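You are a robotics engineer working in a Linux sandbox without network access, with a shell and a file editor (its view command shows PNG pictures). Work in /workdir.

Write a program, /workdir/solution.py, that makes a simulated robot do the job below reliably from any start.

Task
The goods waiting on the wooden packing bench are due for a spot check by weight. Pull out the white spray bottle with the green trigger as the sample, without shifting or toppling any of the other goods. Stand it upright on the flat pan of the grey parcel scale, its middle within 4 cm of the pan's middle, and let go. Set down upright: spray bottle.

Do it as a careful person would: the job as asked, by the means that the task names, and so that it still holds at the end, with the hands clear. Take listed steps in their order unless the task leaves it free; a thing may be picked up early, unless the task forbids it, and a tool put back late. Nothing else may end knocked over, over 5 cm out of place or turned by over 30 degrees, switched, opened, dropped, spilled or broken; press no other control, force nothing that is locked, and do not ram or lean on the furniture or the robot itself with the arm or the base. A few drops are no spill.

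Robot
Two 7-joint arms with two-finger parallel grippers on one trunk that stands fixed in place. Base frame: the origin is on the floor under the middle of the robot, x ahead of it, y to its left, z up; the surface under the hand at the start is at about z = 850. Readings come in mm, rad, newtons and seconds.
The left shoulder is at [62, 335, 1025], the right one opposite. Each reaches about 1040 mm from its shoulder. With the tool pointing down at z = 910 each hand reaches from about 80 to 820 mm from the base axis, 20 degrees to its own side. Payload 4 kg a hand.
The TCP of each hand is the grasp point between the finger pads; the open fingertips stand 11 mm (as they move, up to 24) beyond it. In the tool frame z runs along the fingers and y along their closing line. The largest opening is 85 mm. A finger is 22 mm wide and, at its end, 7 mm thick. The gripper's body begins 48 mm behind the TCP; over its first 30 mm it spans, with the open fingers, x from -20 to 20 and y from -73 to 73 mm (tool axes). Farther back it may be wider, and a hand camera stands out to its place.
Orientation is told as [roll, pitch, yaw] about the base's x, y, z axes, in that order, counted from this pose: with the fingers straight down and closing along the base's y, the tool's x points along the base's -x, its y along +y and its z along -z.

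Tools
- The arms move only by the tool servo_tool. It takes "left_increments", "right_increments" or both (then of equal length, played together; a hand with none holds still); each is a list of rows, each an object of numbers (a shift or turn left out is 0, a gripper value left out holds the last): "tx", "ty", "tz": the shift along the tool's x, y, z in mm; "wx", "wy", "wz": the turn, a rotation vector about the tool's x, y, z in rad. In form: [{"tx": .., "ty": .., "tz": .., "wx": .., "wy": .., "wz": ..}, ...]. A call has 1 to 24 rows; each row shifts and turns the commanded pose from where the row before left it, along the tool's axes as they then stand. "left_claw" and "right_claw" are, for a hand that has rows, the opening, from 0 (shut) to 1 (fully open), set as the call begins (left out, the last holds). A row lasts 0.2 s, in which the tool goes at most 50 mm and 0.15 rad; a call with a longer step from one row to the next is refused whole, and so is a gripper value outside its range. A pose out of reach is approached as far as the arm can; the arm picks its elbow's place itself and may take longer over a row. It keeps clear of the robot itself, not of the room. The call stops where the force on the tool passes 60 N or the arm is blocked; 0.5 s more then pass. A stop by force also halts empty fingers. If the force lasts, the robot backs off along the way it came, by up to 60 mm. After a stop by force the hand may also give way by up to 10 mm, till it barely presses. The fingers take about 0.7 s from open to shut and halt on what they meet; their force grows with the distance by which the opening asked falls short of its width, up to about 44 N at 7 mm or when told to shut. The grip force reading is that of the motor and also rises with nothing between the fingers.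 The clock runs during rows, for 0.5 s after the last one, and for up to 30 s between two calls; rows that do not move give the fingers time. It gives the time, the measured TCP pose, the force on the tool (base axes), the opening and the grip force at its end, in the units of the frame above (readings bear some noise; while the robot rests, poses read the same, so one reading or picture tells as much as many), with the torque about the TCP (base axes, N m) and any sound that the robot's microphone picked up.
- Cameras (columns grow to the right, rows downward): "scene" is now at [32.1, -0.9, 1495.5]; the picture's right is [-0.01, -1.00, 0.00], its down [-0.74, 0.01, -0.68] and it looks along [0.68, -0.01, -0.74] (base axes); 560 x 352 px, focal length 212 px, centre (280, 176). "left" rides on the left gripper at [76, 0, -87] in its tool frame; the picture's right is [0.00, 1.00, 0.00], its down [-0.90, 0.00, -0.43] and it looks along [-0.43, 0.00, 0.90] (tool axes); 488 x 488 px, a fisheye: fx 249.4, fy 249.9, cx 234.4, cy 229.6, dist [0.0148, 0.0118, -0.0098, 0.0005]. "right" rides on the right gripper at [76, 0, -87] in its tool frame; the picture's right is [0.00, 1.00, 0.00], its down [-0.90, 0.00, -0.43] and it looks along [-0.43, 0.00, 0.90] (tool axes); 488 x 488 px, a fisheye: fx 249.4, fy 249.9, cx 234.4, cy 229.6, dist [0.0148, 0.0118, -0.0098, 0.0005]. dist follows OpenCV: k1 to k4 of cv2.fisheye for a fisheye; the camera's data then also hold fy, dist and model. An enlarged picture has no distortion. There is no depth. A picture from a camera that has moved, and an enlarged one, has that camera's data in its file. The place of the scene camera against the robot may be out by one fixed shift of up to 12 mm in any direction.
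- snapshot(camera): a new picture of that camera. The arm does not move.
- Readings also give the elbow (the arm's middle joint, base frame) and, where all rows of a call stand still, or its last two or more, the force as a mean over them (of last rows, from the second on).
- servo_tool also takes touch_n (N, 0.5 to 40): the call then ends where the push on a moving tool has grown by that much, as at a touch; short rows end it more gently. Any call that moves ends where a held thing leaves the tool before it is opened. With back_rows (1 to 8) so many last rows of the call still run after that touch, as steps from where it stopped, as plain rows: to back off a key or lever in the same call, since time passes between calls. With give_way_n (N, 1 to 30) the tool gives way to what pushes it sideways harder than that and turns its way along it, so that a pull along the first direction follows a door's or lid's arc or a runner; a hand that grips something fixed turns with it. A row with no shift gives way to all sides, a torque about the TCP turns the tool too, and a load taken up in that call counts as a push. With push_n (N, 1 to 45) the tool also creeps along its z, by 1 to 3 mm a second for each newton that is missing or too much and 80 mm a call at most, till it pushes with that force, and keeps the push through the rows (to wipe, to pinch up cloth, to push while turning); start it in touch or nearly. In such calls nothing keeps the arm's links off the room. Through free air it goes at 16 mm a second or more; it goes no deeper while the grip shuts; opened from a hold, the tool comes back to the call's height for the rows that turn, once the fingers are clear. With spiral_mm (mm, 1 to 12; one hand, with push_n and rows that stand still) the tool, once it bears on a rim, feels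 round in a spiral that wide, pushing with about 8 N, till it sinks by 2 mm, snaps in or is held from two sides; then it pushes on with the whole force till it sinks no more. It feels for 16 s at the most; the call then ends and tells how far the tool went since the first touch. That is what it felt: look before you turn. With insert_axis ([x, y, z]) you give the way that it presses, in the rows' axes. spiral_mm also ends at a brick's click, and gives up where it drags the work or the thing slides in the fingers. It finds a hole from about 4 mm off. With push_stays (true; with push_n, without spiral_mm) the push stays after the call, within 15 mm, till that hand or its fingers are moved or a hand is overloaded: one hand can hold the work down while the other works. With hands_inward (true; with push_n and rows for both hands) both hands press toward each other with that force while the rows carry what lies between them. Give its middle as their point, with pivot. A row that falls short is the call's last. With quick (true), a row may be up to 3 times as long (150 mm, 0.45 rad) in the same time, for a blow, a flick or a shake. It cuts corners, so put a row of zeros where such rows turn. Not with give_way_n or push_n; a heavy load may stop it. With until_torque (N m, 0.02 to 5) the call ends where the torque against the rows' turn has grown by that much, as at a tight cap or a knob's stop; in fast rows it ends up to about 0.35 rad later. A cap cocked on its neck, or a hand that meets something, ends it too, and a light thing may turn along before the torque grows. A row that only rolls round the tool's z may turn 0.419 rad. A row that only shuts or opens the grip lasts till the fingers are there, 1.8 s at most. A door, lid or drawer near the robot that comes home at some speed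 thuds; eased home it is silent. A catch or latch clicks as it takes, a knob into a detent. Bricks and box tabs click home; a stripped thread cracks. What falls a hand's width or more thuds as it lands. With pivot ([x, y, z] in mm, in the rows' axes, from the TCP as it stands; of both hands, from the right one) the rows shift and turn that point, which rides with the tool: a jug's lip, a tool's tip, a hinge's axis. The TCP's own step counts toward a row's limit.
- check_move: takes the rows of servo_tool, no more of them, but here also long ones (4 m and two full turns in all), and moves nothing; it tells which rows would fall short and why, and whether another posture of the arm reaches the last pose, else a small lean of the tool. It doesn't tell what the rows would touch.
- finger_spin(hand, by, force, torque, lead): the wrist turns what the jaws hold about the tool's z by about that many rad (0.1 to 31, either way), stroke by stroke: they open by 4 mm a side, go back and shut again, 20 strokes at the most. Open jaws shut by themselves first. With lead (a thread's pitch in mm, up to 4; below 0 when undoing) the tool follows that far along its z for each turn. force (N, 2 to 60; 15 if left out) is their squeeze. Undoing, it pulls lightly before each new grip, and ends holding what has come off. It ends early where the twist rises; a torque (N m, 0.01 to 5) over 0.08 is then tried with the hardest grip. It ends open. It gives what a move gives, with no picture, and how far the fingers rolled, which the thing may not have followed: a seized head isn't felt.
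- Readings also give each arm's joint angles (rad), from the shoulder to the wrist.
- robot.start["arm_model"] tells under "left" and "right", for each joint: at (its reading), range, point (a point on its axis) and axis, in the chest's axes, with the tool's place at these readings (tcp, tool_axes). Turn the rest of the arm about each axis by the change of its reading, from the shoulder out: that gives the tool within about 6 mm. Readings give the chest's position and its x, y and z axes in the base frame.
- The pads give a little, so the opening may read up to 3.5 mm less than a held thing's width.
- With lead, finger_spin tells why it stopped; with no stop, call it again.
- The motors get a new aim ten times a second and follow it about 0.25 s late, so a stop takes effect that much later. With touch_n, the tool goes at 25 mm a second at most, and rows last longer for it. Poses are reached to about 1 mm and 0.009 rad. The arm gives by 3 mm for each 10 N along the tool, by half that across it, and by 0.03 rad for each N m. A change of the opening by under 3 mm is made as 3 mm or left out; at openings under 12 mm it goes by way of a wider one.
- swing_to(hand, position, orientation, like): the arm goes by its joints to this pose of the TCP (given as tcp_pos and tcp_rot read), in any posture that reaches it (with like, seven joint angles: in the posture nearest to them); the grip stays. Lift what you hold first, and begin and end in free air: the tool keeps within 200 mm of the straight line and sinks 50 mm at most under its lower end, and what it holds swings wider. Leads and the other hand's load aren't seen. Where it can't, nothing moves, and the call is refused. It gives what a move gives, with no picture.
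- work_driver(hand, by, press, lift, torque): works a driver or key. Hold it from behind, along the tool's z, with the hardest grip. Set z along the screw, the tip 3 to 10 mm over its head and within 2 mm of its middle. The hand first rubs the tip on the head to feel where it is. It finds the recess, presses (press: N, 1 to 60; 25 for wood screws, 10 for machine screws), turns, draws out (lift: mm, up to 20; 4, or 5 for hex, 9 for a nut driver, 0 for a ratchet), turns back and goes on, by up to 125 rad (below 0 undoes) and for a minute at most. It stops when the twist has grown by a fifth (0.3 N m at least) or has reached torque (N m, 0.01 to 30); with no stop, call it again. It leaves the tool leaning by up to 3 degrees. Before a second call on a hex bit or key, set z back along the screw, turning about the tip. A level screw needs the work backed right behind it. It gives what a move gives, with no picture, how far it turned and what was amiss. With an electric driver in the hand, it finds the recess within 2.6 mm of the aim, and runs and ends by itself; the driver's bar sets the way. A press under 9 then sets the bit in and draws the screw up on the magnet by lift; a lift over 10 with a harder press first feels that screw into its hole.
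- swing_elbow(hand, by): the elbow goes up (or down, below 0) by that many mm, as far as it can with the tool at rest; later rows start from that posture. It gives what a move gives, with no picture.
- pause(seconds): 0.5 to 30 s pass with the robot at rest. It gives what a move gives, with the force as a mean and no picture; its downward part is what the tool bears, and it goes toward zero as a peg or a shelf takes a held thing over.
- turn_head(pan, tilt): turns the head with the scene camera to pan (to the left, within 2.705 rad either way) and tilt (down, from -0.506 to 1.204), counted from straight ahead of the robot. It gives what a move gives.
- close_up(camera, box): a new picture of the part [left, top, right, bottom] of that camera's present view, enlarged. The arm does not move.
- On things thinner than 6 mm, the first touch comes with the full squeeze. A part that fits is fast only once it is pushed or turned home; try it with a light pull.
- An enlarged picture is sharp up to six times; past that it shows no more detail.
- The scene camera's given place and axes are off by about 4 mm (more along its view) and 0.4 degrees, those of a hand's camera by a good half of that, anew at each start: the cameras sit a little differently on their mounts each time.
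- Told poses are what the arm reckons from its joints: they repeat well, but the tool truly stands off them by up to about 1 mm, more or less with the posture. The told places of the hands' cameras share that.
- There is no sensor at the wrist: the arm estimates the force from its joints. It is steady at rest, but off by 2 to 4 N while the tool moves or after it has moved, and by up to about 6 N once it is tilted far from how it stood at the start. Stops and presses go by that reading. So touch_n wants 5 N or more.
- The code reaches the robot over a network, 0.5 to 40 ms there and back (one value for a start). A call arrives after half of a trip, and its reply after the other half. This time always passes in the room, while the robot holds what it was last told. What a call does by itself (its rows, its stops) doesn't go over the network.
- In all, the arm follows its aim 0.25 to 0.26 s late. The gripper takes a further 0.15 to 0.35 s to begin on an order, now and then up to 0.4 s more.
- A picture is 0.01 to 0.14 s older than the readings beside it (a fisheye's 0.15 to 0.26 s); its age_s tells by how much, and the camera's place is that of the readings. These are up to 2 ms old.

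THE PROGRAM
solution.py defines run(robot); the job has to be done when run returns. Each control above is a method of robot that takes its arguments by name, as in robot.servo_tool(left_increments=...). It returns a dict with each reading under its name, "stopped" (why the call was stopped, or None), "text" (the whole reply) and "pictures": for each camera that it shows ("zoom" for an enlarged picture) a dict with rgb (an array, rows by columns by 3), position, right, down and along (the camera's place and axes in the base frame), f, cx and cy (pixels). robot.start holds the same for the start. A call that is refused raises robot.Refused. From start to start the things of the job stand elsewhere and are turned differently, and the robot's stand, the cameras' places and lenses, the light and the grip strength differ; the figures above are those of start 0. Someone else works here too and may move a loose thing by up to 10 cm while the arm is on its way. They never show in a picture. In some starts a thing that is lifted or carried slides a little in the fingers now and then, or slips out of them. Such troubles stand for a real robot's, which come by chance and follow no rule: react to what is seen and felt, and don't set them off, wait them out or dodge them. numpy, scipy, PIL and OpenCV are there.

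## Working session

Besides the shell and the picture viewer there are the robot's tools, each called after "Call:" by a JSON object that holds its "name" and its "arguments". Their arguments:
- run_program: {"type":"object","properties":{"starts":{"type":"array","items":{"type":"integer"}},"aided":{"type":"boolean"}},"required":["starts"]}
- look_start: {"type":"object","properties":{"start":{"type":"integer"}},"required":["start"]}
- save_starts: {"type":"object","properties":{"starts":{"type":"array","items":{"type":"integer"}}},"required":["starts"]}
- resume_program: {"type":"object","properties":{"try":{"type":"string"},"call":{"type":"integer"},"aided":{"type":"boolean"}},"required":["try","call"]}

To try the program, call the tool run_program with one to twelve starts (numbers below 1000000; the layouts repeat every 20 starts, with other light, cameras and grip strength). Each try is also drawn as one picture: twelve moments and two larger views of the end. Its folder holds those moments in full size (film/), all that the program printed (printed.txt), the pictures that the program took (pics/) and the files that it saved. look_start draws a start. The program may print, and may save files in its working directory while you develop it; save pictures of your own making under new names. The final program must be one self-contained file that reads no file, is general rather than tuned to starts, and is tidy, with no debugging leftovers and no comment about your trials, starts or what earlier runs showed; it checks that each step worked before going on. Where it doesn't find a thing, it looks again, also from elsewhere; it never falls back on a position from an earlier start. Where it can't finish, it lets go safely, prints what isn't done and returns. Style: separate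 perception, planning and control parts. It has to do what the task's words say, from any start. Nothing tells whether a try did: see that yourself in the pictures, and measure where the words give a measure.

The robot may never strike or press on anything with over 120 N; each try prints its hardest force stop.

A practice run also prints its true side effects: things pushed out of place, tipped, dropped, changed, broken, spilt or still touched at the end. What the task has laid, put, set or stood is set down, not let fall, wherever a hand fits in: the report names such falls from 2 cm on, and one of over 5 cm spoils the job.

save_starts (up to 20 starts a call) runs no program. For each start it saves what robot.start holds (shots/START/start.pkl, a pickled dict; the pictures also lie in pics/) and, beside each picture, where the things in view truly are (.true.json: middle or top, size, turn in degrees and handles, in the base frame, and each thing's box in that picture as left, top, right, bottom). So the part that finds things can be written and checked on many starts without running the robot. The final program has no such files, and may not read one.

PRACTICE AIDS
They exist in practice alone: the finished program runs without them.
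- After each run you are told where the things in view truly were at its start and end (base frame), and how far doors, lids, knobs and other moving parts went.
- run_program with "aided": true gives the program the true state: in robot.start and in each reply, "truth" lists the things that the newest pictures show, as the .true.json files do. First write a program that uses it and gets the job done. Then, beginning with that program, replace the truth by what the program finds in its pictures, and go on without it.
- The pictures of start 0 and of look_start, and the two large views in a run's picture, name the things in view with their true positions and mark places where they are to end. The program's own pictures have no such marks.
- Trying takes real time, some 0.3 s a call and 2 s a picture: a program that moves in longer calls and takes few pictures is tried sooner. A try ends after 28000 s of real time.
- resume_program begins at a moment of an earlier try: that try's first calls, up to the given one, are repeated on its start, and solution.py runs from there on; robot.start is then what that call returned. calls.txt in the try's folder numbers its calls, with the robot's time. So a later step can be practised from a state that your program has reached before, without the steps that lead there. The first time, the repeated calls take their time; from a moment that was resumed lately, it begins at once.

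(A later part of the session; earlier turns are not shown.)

```bash
cd /workdir; for d in runs/010_*; do echo == $d; grep PLAN $d/log.txt | cut -c48-90;  grep "^@" $d/log.txt; done
```

```text
== runs/010_start12
'hand': 'right', 'name': ('N', -45), 'q': a
@ at 14.6 z 1042 op 85.0 F [2.3, -3.5, -0.5]  -4.0 0 850.0 [-57.  -1. -12.]
@ closed (29.7, 32.2, [1.0, -2.2, 0.2])
@ lift 18.2 z 1057 op 29.7 F [2.6, -2.7, -6.9]  -19.0 0 864.0 [-57.  -1.  -5.]
@ lift 19.4 z 1098 op 29.7 F [2.4, -2.7, -7.6]  -19.0 0 905.0 [-58.  -2.  -5.]
@ lift 20.5 z 1136 op 29.7 F [0.0, -3.4, -10.3]  -20.0 0 944.0 [-56.  -1.  -4.]
@ lift 21.7 z 1178 op 29.7 F [1.8, -3.2, -7.9]  -19.0 0 986.0 [-57.  -1.  -5.]
@ carry 23.2 z 1177 op 29.7 F [1.2, -2.3, -8.2]  -34.0 0 985.0 [-57.  -1.  -4.]
@ carry 24.8 z 1176 op 29.7 F [2.3, -1.2, -9.8]  -50.0 0 984.0 [-57.  -1.  -4.]
@ carry 26.5 z 1177 op 29.0 F [3.0, -2.9, -9.1]  -68.0 0 981.0 [-61.  -1.  -5.]
@ carry 28.4 z 1177 op 29.0 F [2.5, -3.2, -10.5]  -82.0 0 981.0 [-61.  -1.  -4.]
@ down 30.7 z 1151 op 29.0 F [4.8, -2.8, -6.1] ): the force on the tool ch -82.0 0 955.0 [-61.  -1.  -4.]
@ press 31.4 z 1151 op 29.0 F [4.6, -2.8, -3.1]  -82.0 0 955.0 [-61.  -1.  -4.]
@ open 35.1 z 1151 op 85.0 F [3.8, -3.0, -2.1]  -82.0 0 955.0 [-61.  -1.  -4.]
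@ end 36.8 z 1149 op 85.0 F [2.7, -1.9, -2.5]  -82.0 0 955.0 [-59.   0. 106.]
== runs/010_start16
'hand': 'left', 'name': ('N', 30), 'q': arr
@ at 19.1 z 1042 op 85.2 F [2.4, 0.1, 0.3]  49.0 0 850.0 [-57.   2. -12.]
@ closed (29.9, 23.1, [1.1, 0.2, 1.5])
@ lift 22.7 z 1056 op 29.9 F [1.8, -0.1, -6.9]  58.0 1 864.0 [-57.   1.  -7.]
@ lift 23.8 z 1098 op 29.9 F [1.9, 0.0, -7.1]  58.0 1 906.0 [-57.   1.  -7.]
@ lift 24.9 z 1137 op 29.9 F [1.7, 0.8, -8.4]  58.0 1 945.0 [-56.   1.  -7.]
@ lift 26.1 z 1177 op 28.7 F [2.1, -0.2, -8.0]  53.0 0 980.0 [-62.   1.  -6.]
@ carry 27.6 z 1177 op 28.7 F [0.9, 0.7, -6.7]  56.0 0 980.0 [-62.   1.  -5.]
@ carry 29.2 z 1177 op 29.2 F [2.2, 0.2, -7.8]  61.0 0 980.0 [-62.   1.  -2.]
@ carry 30.9 z 1177 op 28.7 F [1.9, 0.9, -6.7]  65.0 0 979.0 [-62.   1.  -6.]
@ carry 32.5 z 1176 op 28.7 F [2.2, -0.2, -8.9]  68.0 0 978.0 [-62.   1.  -7.]
@ down 34.5 z 1152 op 28.7 F [1.8, -0.7, -3.2] : the force on the tool cha 68.0 0 955.0 [-62.   1.  -6.]
@ press 35.2 z 1152 op 28.7 F [1.5, -0.3, 0.1]  68.0 0 955.0 [-62.   1.  -6.]
@ open 38.8 z 1152 op 85.2 F [2.3, -1.2, -3.2]  69.0 7 954.0 [-60.  22. -15.]
@ end 40.6 z 1151 op 85.2 F [2.2, -0.7, 0.4]  49.0 1 955.0 [-61.  11. 104.]
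== runs/010_start2
'hand': 'left', 'name': ('N', -30), 'q': ar
@ at 16.4 z 1042 op 85.2 F [-4.1, 4.8, 5.0]  80.0 0 850.0 [-57.  -2. -11.]
@ closed (30.0, 33.6, [-3.5, 3.7, 5.2])
@ lift 20.2 z 1057 op 30.0 F [-5.1, 3.5, -4.3]  71.0 0 865.0 [-57.  -1.  -7.]
@ lift 21.4 z 1097 op 30.0 F [-3.6, 3.9, -3.0]  72.0 0 905.0 [-57.  -0.  -7.]
@ lift 22.6 z 1137 op 30.0 F [-3.9, 2.7, -3.3]  71.0 1 945.0 [-57.  -1.  -8.]
@ lift 23.8 z 1177 op 30.0 F [-3.8, 3.6, -3.8]  71.0 0 985.0 [-57.  -1.  -7.]
@ carry 25.6 z 1176 op 30.0 F [-5.6, 2.7, -2.3]  82.0 1 982.0 [-59.  -1.  -7.]
@ carry 27.5 z 1177 op 29.5 F [-3.8, 1.9, -2.2]  92.0 0 982.0 [-60.  -1.  -6.]
@ carry 29.4 z 1176 op 29.5 F [-2.7, 2.5, -1.6]  102.0 0 981.0 [-61.  -1.  -6.]
@ carry 31.4 z 1177 op 29.5 F [-1.8, 0.4, -2.7]  112.0 0 982.0 [-60.  -1.  -7.]
@ down 33.7 z 1150 op 29.5 F [-1.6, 0.8, 1.5] : the force on the tool cha 112.0 0 955.0 [-60.  -1.  -7.]
@ press 34.5 z 1150 op 29.5 F [-1.3, 0.8, 4.7]  112.0 0 955.0 [-60.  -1.  -7.]
@ open 38.3 z 1150 op 85.2 F [-1.5, 0.8, 4.5]  114.0 0 955.0 [-60.  -2.  -7.]
@ end 40.0 z 1148 op 85.2 F [-2.8, -1.0, 4.8]  114.0 0 955.0 [-58.  -3. 103.]
== runs/010_start27
'hand': 'right', 'name': ('N', 45), 'q': ar
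@ at 15.3 z 1042 op 85.2 F [2.0, -2.3, 1.7]  -98.0 0 850.0 [-57.   2. -11.]
@ closed (30.0, 35.4, [1.4, -1.1, 0.2])
@ lift 18.9 z 1056 op 29.3 F [1.5, -1.0, -8.7]  -87.0 0 860.0 [-61.   2.  -5.]
@ lift 20.0 z 1098 op 29.3 F [0.0, -1.0, -10.1]  -86.0 0 901.0 [-62.   2.  -5.]
@ lift 21.2 z 1137 op 29.3 F [0.7, -2.4, -9.3]  -84.0 0 940.0 [-62.   2.  -6.]
@ lift 22.4 z 1177 op 29.3 F [0.7, -1.3, -11.1]  -84.0 0 980.0 [-62.   2.  -6.]
@ carry 24.1 z 1177 op 29.3 F [1.0, -0.1, -7.4]  -99.0 0 980.0 [-62.   2.  -6.]
@ carry 26.6 z 1178 op 29.3 F [1.0, -1.1, -9.4]  -111.0 0 981.0 [-61.   1.  -5.]
@ carry 28.3 z 1177 op 28.8 F [0.4, -1.2, -8.5]  -124.0 0 980.0 [-62.   1.  -6.]
@ carry 30.0 z 1177 op 28.8 F [2.6, -2.7, -8.4]  -140.0 1 980.0 [-61.   1.  -6.]
@ down 32.2 z 1151 op 28.8 F [2.5, -3.6, -4.1] ): the force on the tool ch -140.0 0 955.0 [-61.   1.  -6.]
@ press 32.9 z 1151 op 28.8 F [2.2, -3.9, -0.5]  -140.0 0 955.0 [-61.   1.  -6.]
@ open 36.4 z 1150 op 84.7 F [0.5, -2.6, -3.7]  -138.0 7 954.0 [-59.  22. -15.]
@ end 38.9 z 1149 op 85.2 F [1.6, -1.6, 0.4]  -165.0 1 955.0 [-59.  18. 101.]
```

```bash
cd /workdir; ls; ls dev runs; wc -l dev/*.py solution.py; cat dev/base.py dev/kin.py
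```

```text
dev
pics
runs
shots
solution.py
start0
view
dev:
base.py
carry.py
kin.py
plan0.py
probe.py
quiet.py
rect.py
run0.py
run_head.py
t1.py
t2.py

runs:
002_start14
003_start0
003_start1
004_start0
004_start1
005_start2
005_start3
005_start4
005_start5
005_start6
005_start7
005_start8
005_start9
006_start10
006_start11
006_start12
006_start13
006_start15
006_start2
007_start14
007_start16
007_start17
007_start18
007_start19
007_start22
007_start23
007_start27
007_start32
007_start41
008_start12
008_start14
008_start16
008_start27
009_start0
010_start12
010_start16
010_start2
010_start27
   40 dev/base.py
   23 dev/carry.py
   43 dev/kin.py
   84 dev/plan0.py
   20 dev/probe.py
    3 dev/quiet.py
   20 dev/rect.py
   64 dev/run0.py
   49 dev/run_head.py
   16 dev/t1.py
   14 dev/t2.py
  243 solution.py
  619 total
import math, pickle
import numpy as np
import cv2
from scipy.spatial.transform import Rotation as Rot

R0=np.diag([-1.,1,-1])
def pose(r,h):
    return np.array(r[h+'_tcp_pos'],float), Rot.from_euler('xyz',r[h+'_tcp_rot']).as_matrix()@R0
def rpy(R): return Rot.from_matrix(R@R0).as_euler('xyz').tolist()
def tool_R(az,tilt,flip=False):
    z=np.array([math.sin(tilt)*math.cos(az),math.sin(tilt)*math.sin(az),-math.cos(tilt)])
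    x=np.array([math.cos(tilt)*math.cos(az),math.cos(tilt)*math.sin(az),math.sin(tilt)])
    if flip: x=-x
    return np.column_stack([x,np.cross(z,x),z])
def rows(p0,Ra,p1,Rb,step=40,turn=0.13):
    rv=Rot.from_matrix(Ra.T@Rb).as_rotvec()
    n=max(1,math.ceil(np.linalg.norm(p1-p0)/step),math.ceil(np.linalg.norm(rv)/turn))
    out=[]
    for i in range(n):
        R=Ra@Rot.from_rotvec(rv*i/n).as_matrix()
        t=R.T@(p1-p0)/n; w=rv/n
        out.append(dict(zip(['tx','ty','tz','wx','wy','wz'],map(float,[*t,*w]))))
    return out
class B:
    def __init__(s,robot): s.robot=robot; s.r=robot.start
    def go(s,h,p,R,step=40,**k):
        p0,Ra=pose(s.r,h)
        rs=rows(p0,Ra,np.array(p,float),Ra if R is None else R,step)
        for i in range(0,len(rs),24):
            s.r=s.robot.servo_tool(**{h+'_increments':rs[i:i+24]},**k)
        print('go',h,np.round(p),s.r[h+'_tcp_pos'],s.r['stopped'],s.r[h+'_joint angles'],s.r[h+'_ft_force'],s.r[h+'_ft_torque'],s.r[h+'_opening'],s.r['t'])
        return s.r
def project(c,P):
    d=np.atleast_2d(P)-c['position']
    x,y,z=d@c['right'],d@c['down'],d@c['along']
    if c.get('model')=='fisheye':
        r=np.hypot(x,y)+1e-9; th=np.arctan2(r,z); k=c['dist']
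        td=th*(1+k[0]*th**2+k[1]*th**4+k[2]*th**6+k[3]*th**8)
        return np.stack([c['cx']+c['f']*td*x/r,c['cy']+c['fy']*td*y/r],-1)
    return np.stack([c['cx']+c['f']*x/z,c['cy']+c.get('fy',c['f'])*y/z],-1)
class Arm:
    """Kinematics of one arm, for whole batches of postures."""

    def __init__(self, start, hand):
        model = start["arm_model"][hand]
        axes, origin = np.array(start["chest axes"]), np.array(start["chest position"])
        self.hand = hand
        self.zero = np.array(model["at"])
        self.low, self.high = np.array(model["range"]).T
        self.points = np.array(model["point"]) @ axes + origin
        self.axes = np.array(model["axis"]) @ axes
        self.axes /= np.linalg.norm(self.axes, axis=1, keepdims=True)
        self.tcp = np.array(model["tcp"]) @ axes + origin
        self.tool = Rot.from_matrix((np.array(model["tool_axes"]) @ axes).T).as_matrix()
        self.skew = np.array([np.cross(np.eye(3), a) for a in self.axes])

    def forward(self, q):
        """TCP, tool axes, joint points and joint axes for postures q (n x 7)."""
        R, t = np.tile(np.eye(3), (len(q), 1, 1)), np.zeros((len(q), 3))
        points, axes = [], []
        for j, K in enumerate(self.skew):
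            points.append(R @ self.points[j] + t)
            axes.append(R @ self.axes[j])
            a = (q[:, j] - self.zero[j])[:, None, None]
            R = R @ (np.eye(3) + np.sin(a) * K + (1 - np.cos(a)) * (K @ K))
            t = points[-1] - R @ self.points[j]
        return R @ self.tcp + t, R @ self.tool, np.stack(points, 1), np.stack(axes, 1)

    def solve(self, q, p, R, rounds, damp=4.0):
        """Least joint motion from q to the poses (p, R); also gives what is left of the error."""
        for i in range(rounds + 1):
            tcp, tool, points, axes = self.forward(q)
            turn = Rot.from_matrix(R @ tool.transpose(0, 2, 1)).as_rotvec()
            error = np.hstack([p - tcp, 300 * turn])
            size = np.linalg.norm(error, axis=1)
            if i == rounds:
                return q, size
            error *= np.minimum(1, 120 / (size + 1e-9))[:, None]
            J = np.concatenate([np.cross(axes, tcp[:, None] - points), 300 * axes], 2)
            A = J.transpose(0, 2, 1) @ J + damp ** 2 * np.eye(6)
            step = (J @ np.linalg.solve(A, error[..., None]))[..., 0]
            step *= np.minimum(1, 0.5 / (np.abs(step).max(1) + 1e-9))[:, None]
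            q = np.clip(q + step, self.low, self.high)
```

```bash
cd /workdir; cat dev/plan0.py; cat dev/run_head.py | head -150
```

```text
UP=np.array([0,0,1.])
HAND_BALLS=np.array([[0,0,-255,50],[0,0,-205,50],[0,0,-155,46],[0,0,-105,42],[55,0,-175,48],[76,0,-92,30],
                     [0,48,-58,28],[0,-48,-58,28],[0,48,-5,18],[0,-48,-5,18]],float)
def balls(arm,q):
    tcp,tool,pts,_=arm.forward(q)
    f=np.linspace(0,1,6)[None,:,None]
    upper=pts[:,1:2]+(pts[:,3:4]-pts[:,1:2])*f
    fore=pts[:,3:4]+(pts[:,5:6]-pts[:,3:4])*f[:,1:]
    hand=tcp[:,None]+HAND_BALLS[:,:3]@tool.transpose(0,2,1)
    return np.concatenate([upper,fore,hand],1),np.r_[[56]*6,[52]*5,HAND_BALLS[:,3]]
def box_dist(c,lo,hi):
    d=np.maximum(np.array(lo)-c,c-np.array(hi))
    return np.linalg.norm(np.maximum(d,0),axis=-1)+np.minimum(d.max(-1),0)
def clearance(arm,q,pan,other,bottle=None,nb=99):
    c,r=balls(arm,q)
    d=box_dist(c,[170,-1500,0],[1500,1500,965])
    d=np.minimum(d,box_dist(c,[pan[0]+160,pan[1]-110,0],[1500,pan[1]+110,1275]))
    d=np.minimum(d,pan[0]+220-c[...,0])
    d=np.minimum(d,box_dist(c,[-150,-70,0],[60,70,1600]))
    oc,orr=other
    d=np.minimum(d,(np.linalg.norm(c[:,:,None]-oc,axis=-1)-orr).min(-1))
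    if bottle is not None:
        db=np.hypot(np.hypot(c[...,0]-bottle[0],c[...,1]-bottle[1]),np.maximum(c[...,2]-1100,0))-62
        db[:,nb:]=999
        d=np.minimum(d,db)
    return (d-r).min(1)
def Rz(a): return Rot.from_euler('z',a).as_matrix()
def grasps(kind):
    out=[]
    if 'N' in kind:
        for phi in (-60,-45,-30,-15,0,15,30,45,60,165,180,195):
            R=tool_R(math.radians(phi),math.radians(88))
            back=6 if abs(phi)<90 else 10
            out.append((('N',phi),np.array([0,0,192.])-back*R[:,2],R))
    if 'H' in kind:
        for phi in (0,180):
            for t in (35,45,55,65):
                R=tool_R(math.radians(phi),math.radians(t))
                out.append((('H',phi,t),np.array([0,0,250.])-4*R[:,2],R))
    return out
def margin(arm,q): return np.minimum(q-arm.low,arm.high-q).min(1)
def plan(arms,qs,b,yaw,pan,kind,hands=('left','right')):
    rng=np.random.default_rng(0); res=[]
    for h in hands:
        arm=arms[h]; oh='left' if h=='right' else 'right'
        oc,orr=balls(arms[oh],qs[oh][None]); other=(oc[0],orr)
        G=grasps(kind); S=24
        gi=np.repeat(np.arange(len(G)),S)
        Rg=np.array([Rz(yaw)@g[2] for g in G])[gi]; pg=np.array([b+Rz(yaw)@g[1] for g in G])[gi]
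        q=rng.uniform([-1.5,0,-1,.8,-2.5,-1.5,-2],[1.5,.9,1,2,2.5,1.5,2],(len(gi),7))
        pre=pg-110*Rg[:,:,2]
        q,e=arm.solve(q,pre,Rg,30)
        cl=clearance(arm,q,pan,other,b,14)
        ok=(e<1)&(margin(arm,q)>.1)&(cl>0)
        q,Rg,pg,pre,gi,cl=q[ok],Rg[ok],pg[ok],pre[ok],gi[ok],cl[ok]
        if not len(q): continue
        sh=arm.points[1]; az0=math.atan2(pan[1]-sh[1],pan[0]-sh[0])
        offs=np.radians([-50,-25,0,25,50]); k=np.repeat(np.arange(len(q)),len(offs))
        q,Rg,pg,pre,gi,cl=q[k],Rg[k],pg[k],pre[k],gi[k],cl[k]; q0=q.copy()
        az=np.arctan2(Rg[:,1,2],Rg[:,0,2])
        turn=(az0+np.tile(offs,len(k)//len(offs))-az+np.pi)%(2*np.pi)-np.pi
        mg=margin(arm,q); err=np.zeros(len(q)); trav=np.zeros(len(q))
        lift=(pan[2]-b[2])+30
        def step(p,R,bt=None):
            nonlocal q,mg,err,cl,trav
            q1,e=arm.solve(q,p,R,3); trav=np.maximum(trav,np.abs(q1-q).max(1)); q=q1
            mg=np.minimum(mg,margin(arm,q)); err=np.maximum(err,e); cl=np.minimum(cl,clearance(arm,q,pan,other,bt,14))
        for t in (.33,.67,1): step(pre+(pg-pre)*t,Rg,b)
        for t in (.33,.67,1): step(pg+UP*lift*t,Rg)
        for t in np.linspace(0,1,16)[1:]:
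            Z=Rz(turn*t); foot=b+(pan+UP*30-b-UP*lift)*t+UP*lift
            p=foot+np.einsum('nij,nj->ni',Z,pg-b); R=Z@Rg
            step(p,R)
        step(p-UP*40,R)
        for t in (.5,1): step(p-UP*30-R[:,:,2]*110*t,R)
        score=np.minimum(mg,.5)*2+np.minimum(cl,50)/50-np.abs(turn)*.1-np.maximum(trav-.2,0)*2-np.abs(q0-qs[h]).sum(1)*.03
        score[(err>2)|(cl<0)|(mg<.08)]=-99
        for g in range(len(G)):
            m=np.where(gi==g)[0]
            if len(m):
                i=m[score[m].argmax()]
                if score[i]>-99: res.append(dict(score=score[i],hand=h,name=G[g][0],q=q0[i],pre=pre[i],p=pg[i],R=Rg[i],turn=turn[i],mg=mg[i],cl=cl[i],trav=trav[i]))
    return sorted(res,key=lambda r:-r['score'])
PARK=np.array([-0.55,-0.15,0,1.35,0,1.5,2.0])
def route(arm,qa,qb,free):
    rng=np.random.default_rng(1); f=np.linspace(0,1,15)[None,:,None]
    best=None
    for spread in (.3,.6,1.):
        via=np.clip((qa+qb)/2+rng.normal(0,spread,(150,7)),arm.low+.1,arm.high-.1); via[0]=(qa+qb)/2
        Q=np.concatenate([qa+(via[:,None]-qa)*f,via[:,None]+(qb-via[:,None])*f],1)
        c=free(Q.reshape(-1,7)).reshape(len(via),-1)
        need=np.minimum(40,np.minimum(c[0,0]-2+np.arange(30)*6,c[0,-1]-2+np.arange(30)[::-1]*6))
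        ok=(c>=need).all(1)
        if ok.any():
            L=np.linalg.norm(via-qa,axis=1)+np.linalg.norm(via-qb,axis=1); L[~ok]=99
            i=L.argmin(); return [qb] if i==0 else [via[i],qb]
def run(robot):
    np.set_printoptions(precision=2,suppress=True,linewidth=200)
    b=B(robot); arms={h:Arm(robot.start,h) for h in ('left','right')}
    T={}
    def see(r):
        seen={t['name']:t for t in r.get('truth') or []}; T.update(seen); return seen
    see(robot.start)
    Q=lambda h: np.array(b.r[h+'_joint angles'])
    def swing(h,q):
        q0=Q(h); n=math.ceil(np.abs(q-q0).max()/1.2)
        for i in range(1,n+1):
            qi=q0+(q-q0)*i/n
            p,R,_,_=arms[h].forward(qi[None])
            b.r=robot.swing_to(hand=h,position=p[0].tolist(),orientation=rpy(R[0]),like=qi.tolist())
            print('swing',h,b.r['t'],b.r['stopped'],np.abs(Q(h)-qi).max().round(2))
    def look(tag,cam='scene'):
        r=robot.snapshot(camera=cam); s=see(r).get('spray bottle')
        if s:
            p,R=pose(b.r,H) if H else (0,np.eye(3))
            print('  ##',tag,b.r['t'],s['centre'],s['yaw'],s['tilt'],s['foot_top_z'],'in hand',R.T@(np.array(s['centre'])-p))
        else: print('  ##',tag,'unseen')
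    H=None
    p,R=pose(b.r,'left'); b.go('left',[p[0]-20,p[1]+30,1260],None)
    for h in arms: swing(h,PARK)
    look('parked')
    def bottle(): return np.array(T['spray bottle']['centre'])-[0,0,135]-3.5*Rz(math.radians(T['spray bottle']['yaw']+180))[:,0], math.radians(T['spray bottle']['yaw']+180)
    pan=np.array(T['parcel scale pan']['top'])
    for attempt in range(3):
        c,yaw=bottle()
        r=plan(arms,{h:Q(h) for h in arms},c,yaw,pan,KIND,(H,) if H else ('left','right'))
        if not r: r=plan(arms,{h:Q(h) for h in arms},c,yaw,pan,'NH',(H,) if H else ('left','right'))
        g=r[0]; H=h=g['hand']; print('PLAN',{k:v for k,v in g.items() if k!='R'})
        oh='left' if h=='right' else 'right'; oc,orr=balls(arms[oh],Q(oh)[None])
        for q in route(arms[h],Q(h),g['q'],lambda q:clearance(arms[h],q,pan,(oc[0],orr),c)): swing(h,q)
        look('pre',h)
        if np.linalg.norm(bottle()[0]-c)<5: break
        print('MOVED')
```

```bash
cd /workdir; cat dev/carry.py dev/quiet.py; sed -n 215,243p solution.py; ls runs/010_start16 runs/010_start16/pics runs/010_start16/film; cat runs/010_start16/log.txt
```

```text
    def claw(v,n=6):
        b.r=robot.servo_tool(**{h+'_increments':[{}]*n,h+'_claw':v/85}); return b.r[h+'_opening'],b.r[h+'_finger_force'],b.r[h+'_ft_force']
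    def go(tag,*a,**k):
        global print
        old=print; print=lambda *a,**k:None
        b.go(h,*a,**k); print=old
        s=see(robot.snapshot(camera='scene')).get('spray bottle') or see(robot.snapshot(camera=h)).get('spray bottle')
        p,R=pose(b.r,h)
        print('@',tag,b.r['t'],'z',round(p[2]),'op',b.r[h+'_opening'],'F',b.r[h+'_ft_force'],(b.r['stopped'] or '')[28:55],*([s['yaw'],s['tilt'],s['foot_top_z'][0],np.round(R.T@(np.array(s['centre'])-p))] if s else []))
    go('at',g['p'],g['R'],15)
    print('@ closed',claw(CLAW))
    lift=pan[2]-c[2]+30
    for z in (15,55,95,lift):
        go('lift',g['p']+UP*z,g['R'],15)
        if b.r[h+'_opening']<10: return
    for t in (.25,.5,.75,1):
        Z=Rz(g['turn']*t); p=c+(pan+UP*30-c-UP*lift)*t+UP*lift+Z@(g['p']-c); R=Z@g['R']
        go('carry',p,R,25)
        if b.r[h+'_opening']<10: return
    go('down',p-UP*45,R,5,touch_n=6)
    p,R=pose(b.r,h); go('press',p-UP*2,R)
    claw(85)
    p,R=pose(b.r,h); go('open',p,R); go('end',p-R[:,2]*110,R,20)
import builtins
_log=open('log.txt','w')
def print(*a,**k): builtins.print(*a,file=_log,flush=True)
        oh='left' if h=='right' else 'right'; oc,orr=balls(arms[oh],Q(oh)[None])
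        for q in route(arms[h],Q(h),g['q'],lambda q:clearance(arms[h],q,pan,(oc[0],orr),c)): swing(h,q)
        look('pre',h)
        if np.linalg.norm(bottle()[0]-c)<5: break
        print('MOVED')
    def claw(v,n=6):
        b.r=robot.servo_tool(**{h+'_increments':[{}]*n,h+'_claw':v/85}); return b.r[h+'_opening'],b.r[h+'_finger_force'],b.r[h+'_ft_force']
    def go(tag,*a,**k):
        global print
        old=print; print=lambda *a,**k:None
        b.go(h,*a,**k); print=old
        s=see(robot.snapshot(camera='scene')).get('spray bottle') or see(robot.snapshot(camera=h)).get('spray bottle')
        p,R=pose(b.r,h)
        print('@',tag,b.r['t'],'z',round(p[2]),'op',b.r[h+'_opening'],'F',b.r[h+'_ft_force'],(b.r['stopped'] or '')[28:55],*([s['yaw'],s['tilt'],s['foot_top_z'][0],np.round(R.T@(np.array(s['centre'])-p))] if s else []))
    go('at',g['p'],g['R'],15)
    print('@ closed',claw(CLAW))
    lift=pan[2]-c[2]+30
    for z in (15,55,95,lift):
        go('lift',g['p']+UP*z,g['R'],15)
        if b.r[h+'_opening']<10: return
    for t in (.25,.5,.75,1):
        Z=Rz(g['turn']*t); p=c+(pan+UP*30-c-UP*lift)*t+UP*lift+Z@(g['p']-c); R=Z@g['R']
        go('carry',p,R,25)
        if b.r[h+'_opening']<10: return
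    go('down',p-UP*45,R,5,touch_n=6)
    p,R=pose(b.r,h); go('press',p-UP*2,R)
    claw(85)
    p,R=pose(b.r,h); go('open',p,R); go('end',p-R[:,2]*110,R,20)
KIND='N'; CLAW=0
runs/010_start16:
calls.txt
film
film.png
log.txt
pics
printed.txt
solution.py

runs/010_start16/film:
00_0s.png
01_9s.png
02_14s.png
03_23s.png
04_24s.png
05_26s.png
06_28s.png
07_31s.png
08_32s.png
09_35s.png
10_39s.png
11_41s.png

runs/010_start16/pics:
000_left.json
000_left.png
000_right.json
000_right.png
000_scene.json
000_scene.png
006_scene.json
006_scene.png
011_left.json
011_left.png
013_scene.json
013_scene.png
016_scene.json
016_scene.png
018_scene.json
018_scene.png
020_scene.json
020_scene.png
022_scene.json
022_scene.png
024_scene.json
024_scene.png
026_scene.json
026_scene.png
028_scene.json
028_scene.png
030_scene.json
030_scene.png
032_scene.json
032_scene.png
034_scene.json
034_scene.png
037_scene.json
037_scene.png
039_scene.json
039_scene.png
go left [ 314.  202. 1260.] [314.3, 202.2, 1260.4] None [0.452, -0.012, -0.007, 1.176, -0.002, 1.974, 2.683] [1.3, 1.3, -0.4] [-0.2, 0.21, -0.18] 85.2 0.9
swing left 4.2 None 0.04
swing right 6.4 None 0.1
swing right 8.6 None 0.02
  ## parked 8.6 [363.0, 244.0, 985.0] 49.0 0 [850.0, 1120.0] in hand [363. 244. 985.]
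PLAN {'score': np.float64(1.3284568300590545), 'hand': 'left', 'name': ('N', 30), 'q': array([-1.34,  1.49, -1.48,  1.66, -0.09,  1.45,  1.67]), 'pre': array([ 383.61,  340.88, 1042.  ]), 'p': array([ 362.62,  232.9 , 1042.  ]), 'turn': np.float64(0.2726783237080661), 'mg': np.float64(0.5873790686813385), 'cl': np.float64(24.904993279224527), 'trav': np.float64(0.12241035475622897)}
swing left 11.7 None 0.02
swing left 14.2 None 0.01
swing left 16.9 None 0.01
  ## pre 16.9 [363.0, 244.0, 985.0] 49.0 0 [850.0, 1120.0] in hand [-56.88   1.2   99.4 ]
@ at 19.1 z 1042 op 85.2 F [2.4, 0.1, 0.3]  49.0 0 850.0 [-57.   2. -12.]
@ closed (29.9, 23.1, [1.1, 0.2, 1.5])
@ lift 22.7 z 1056 op 29.9 F [1.8, -0.1, -6.9]  58.0 1 864.0 [-57.   1.  -7.]
@ lift 23.8 z 1098 op 29.9 F [1.9, 0.0, -7.1]  58.0 1 906.0 [-57.   1.  -7.]
@ lift 24.9 z 1137 op 29.9 F [1.7, 0.8, -8.4]  58.0 1 945.0 [-56.   1.  -7.]
@ lift 26.1 z 1177 op 28.7 F [2.1, -0.2, -8.0]  53.0 0 980.0 [-62.   1.  -6.]
@ carry 27.6 z 1177 op 28.7 F [0.9, 0.7, -6.7]  56.0 0 980.0 [-62.   1.  -5.]
@ carry 29.2 z 1177 op 29.2 F [2.2, 0.2, -7.8]  61.0 0 980.0 [-62.   1.  -2.]
@ carry 30.9 z 1177 op 28.7 F [1.9, 0.9, -6.7]  65.0 0 979.0 [-62.   1.  -6.]
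@ carry 32.5 z 1176 op 28.7 F [2.2, -0.2, -8.9]  68.0 0 978.0 [-62.   1.  -7.]
@ down 34.5 z 1152 op 28.7 F [1.8, -0.7, -3.2] : the force on the tool cha 68.0 0 955.0 [-62.   1.  -6.]
@ press 35.2 z 1152 op 28.7 F [1.5, -0.3, 0.1]  68.0 0 955.0 [-62.   1.  -6.]
@ open 38.8 z 1152 op 85.2 F [2.3, -1.2, -3.2]  69.0 7 954.0 [-60.  22. -15.]
@ end 40.6 z 1151 op 85.2 F [2.2, -0.7, 0.4]  49.0 1 955.0 [-61.  11. 104.]
```

View /workdir/start0/pics/000_scene.png

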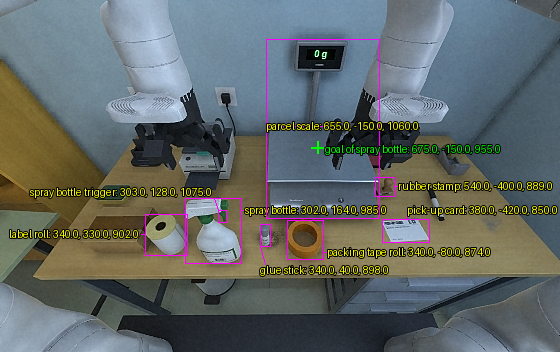

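```bash
cd /workdir; cat > dev/mont.py <<'E'
import sys,cv2,numpy as np
def mont(files,cols,out,w=None,scale=1):
    ims=[cv2.imread(f) if isinstance(f,str) else f for f in files]
    H=max(i.shape[0] for i in ims); W=max(i.shape[1] for i in ims)
    rows=-(-len(ims)//cols); M=np.zeros((rows*H,cols*W,3),np.uint8)
    for k,i in enumerate(ims): M[k//cols*H:k//cols*H+i.shape[0],k%cols*W:k%cols*W+i.shape[1]]=i
    if scale!=1: M=cv2.resize(M,None,fx=scale,fy=scale,interpolation=cv2.INTER_AREA if scale<1 else cv2.INTER_CUBIC)
    cv2.imwrite(out,M)
if __name__=='__main__': mont(sys.argv[4:],int(sys.argv[2]),sys.argv[1],scale=float(sys.argv[3]))
E
ls runs/00[5-7]*/pics/00[4-9]_scene.png | head -30
python dev/mont.py view/a.png 3 1 $(for s in 005_start2 005_start3 005_start5 005_start7 005_start8 005_start9 006_start10 006_start11 006_start13 007_start14 007_start17 007_start19; do ls runs/$s/pics/*_scene.png | sed -n 2p; done)
python dev/mont.py view/b.png 3 1 runs/010_start16/pics/011_left.png $(ls runs/010_start2/pics/*_{left,right}.png runs/010_start12/pics/*_{left,right}.png runs/010_start27/pics/*_{left,right}.png| grep -v 000_) runs/010_start16/pics/000_left.png runs/010_start16/pics/000_right.png
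```

```text
runs/005_start2/pics/005_scene.png
runs/005_start3/pics/005_scene.png
runs/005_start4/pics/005_scene.png
runs/005_start5/pics/005_scene.png
runs/005_start6/pics/005_scene.png
runs/005_start7/pics/005_scene.png
runs/005_start8/pics/006_scene.png
runs/005_start9/pics/006_scene.png
runs/006_start10/pics/005_scene.png
runs/006_start11/pics/005_scene.png
runs/006_start12/pics/005_scene.png
runs/006_start13/pics/005_scene.png
runs/006_start15/pics/006_scene.png
runs/006_start2/pics/005_scene.png
runs/007_start14/pics/008_scene.png
runs/007_start16/pics/006_scene.png
runs/007_start17/pics/005_scene.png
runs/007_start18/pics/005_scene.png
runs/007_start19/pics/005_scene.png
runs/007_start22/pics/005_scene.png
runs/007_start23/pics/005_scene.png
runs/007_start27/pics/005_scene.png
runs/007_start32/pics/008_scene.png
runs/007_start41/pics/005_scene.png
```

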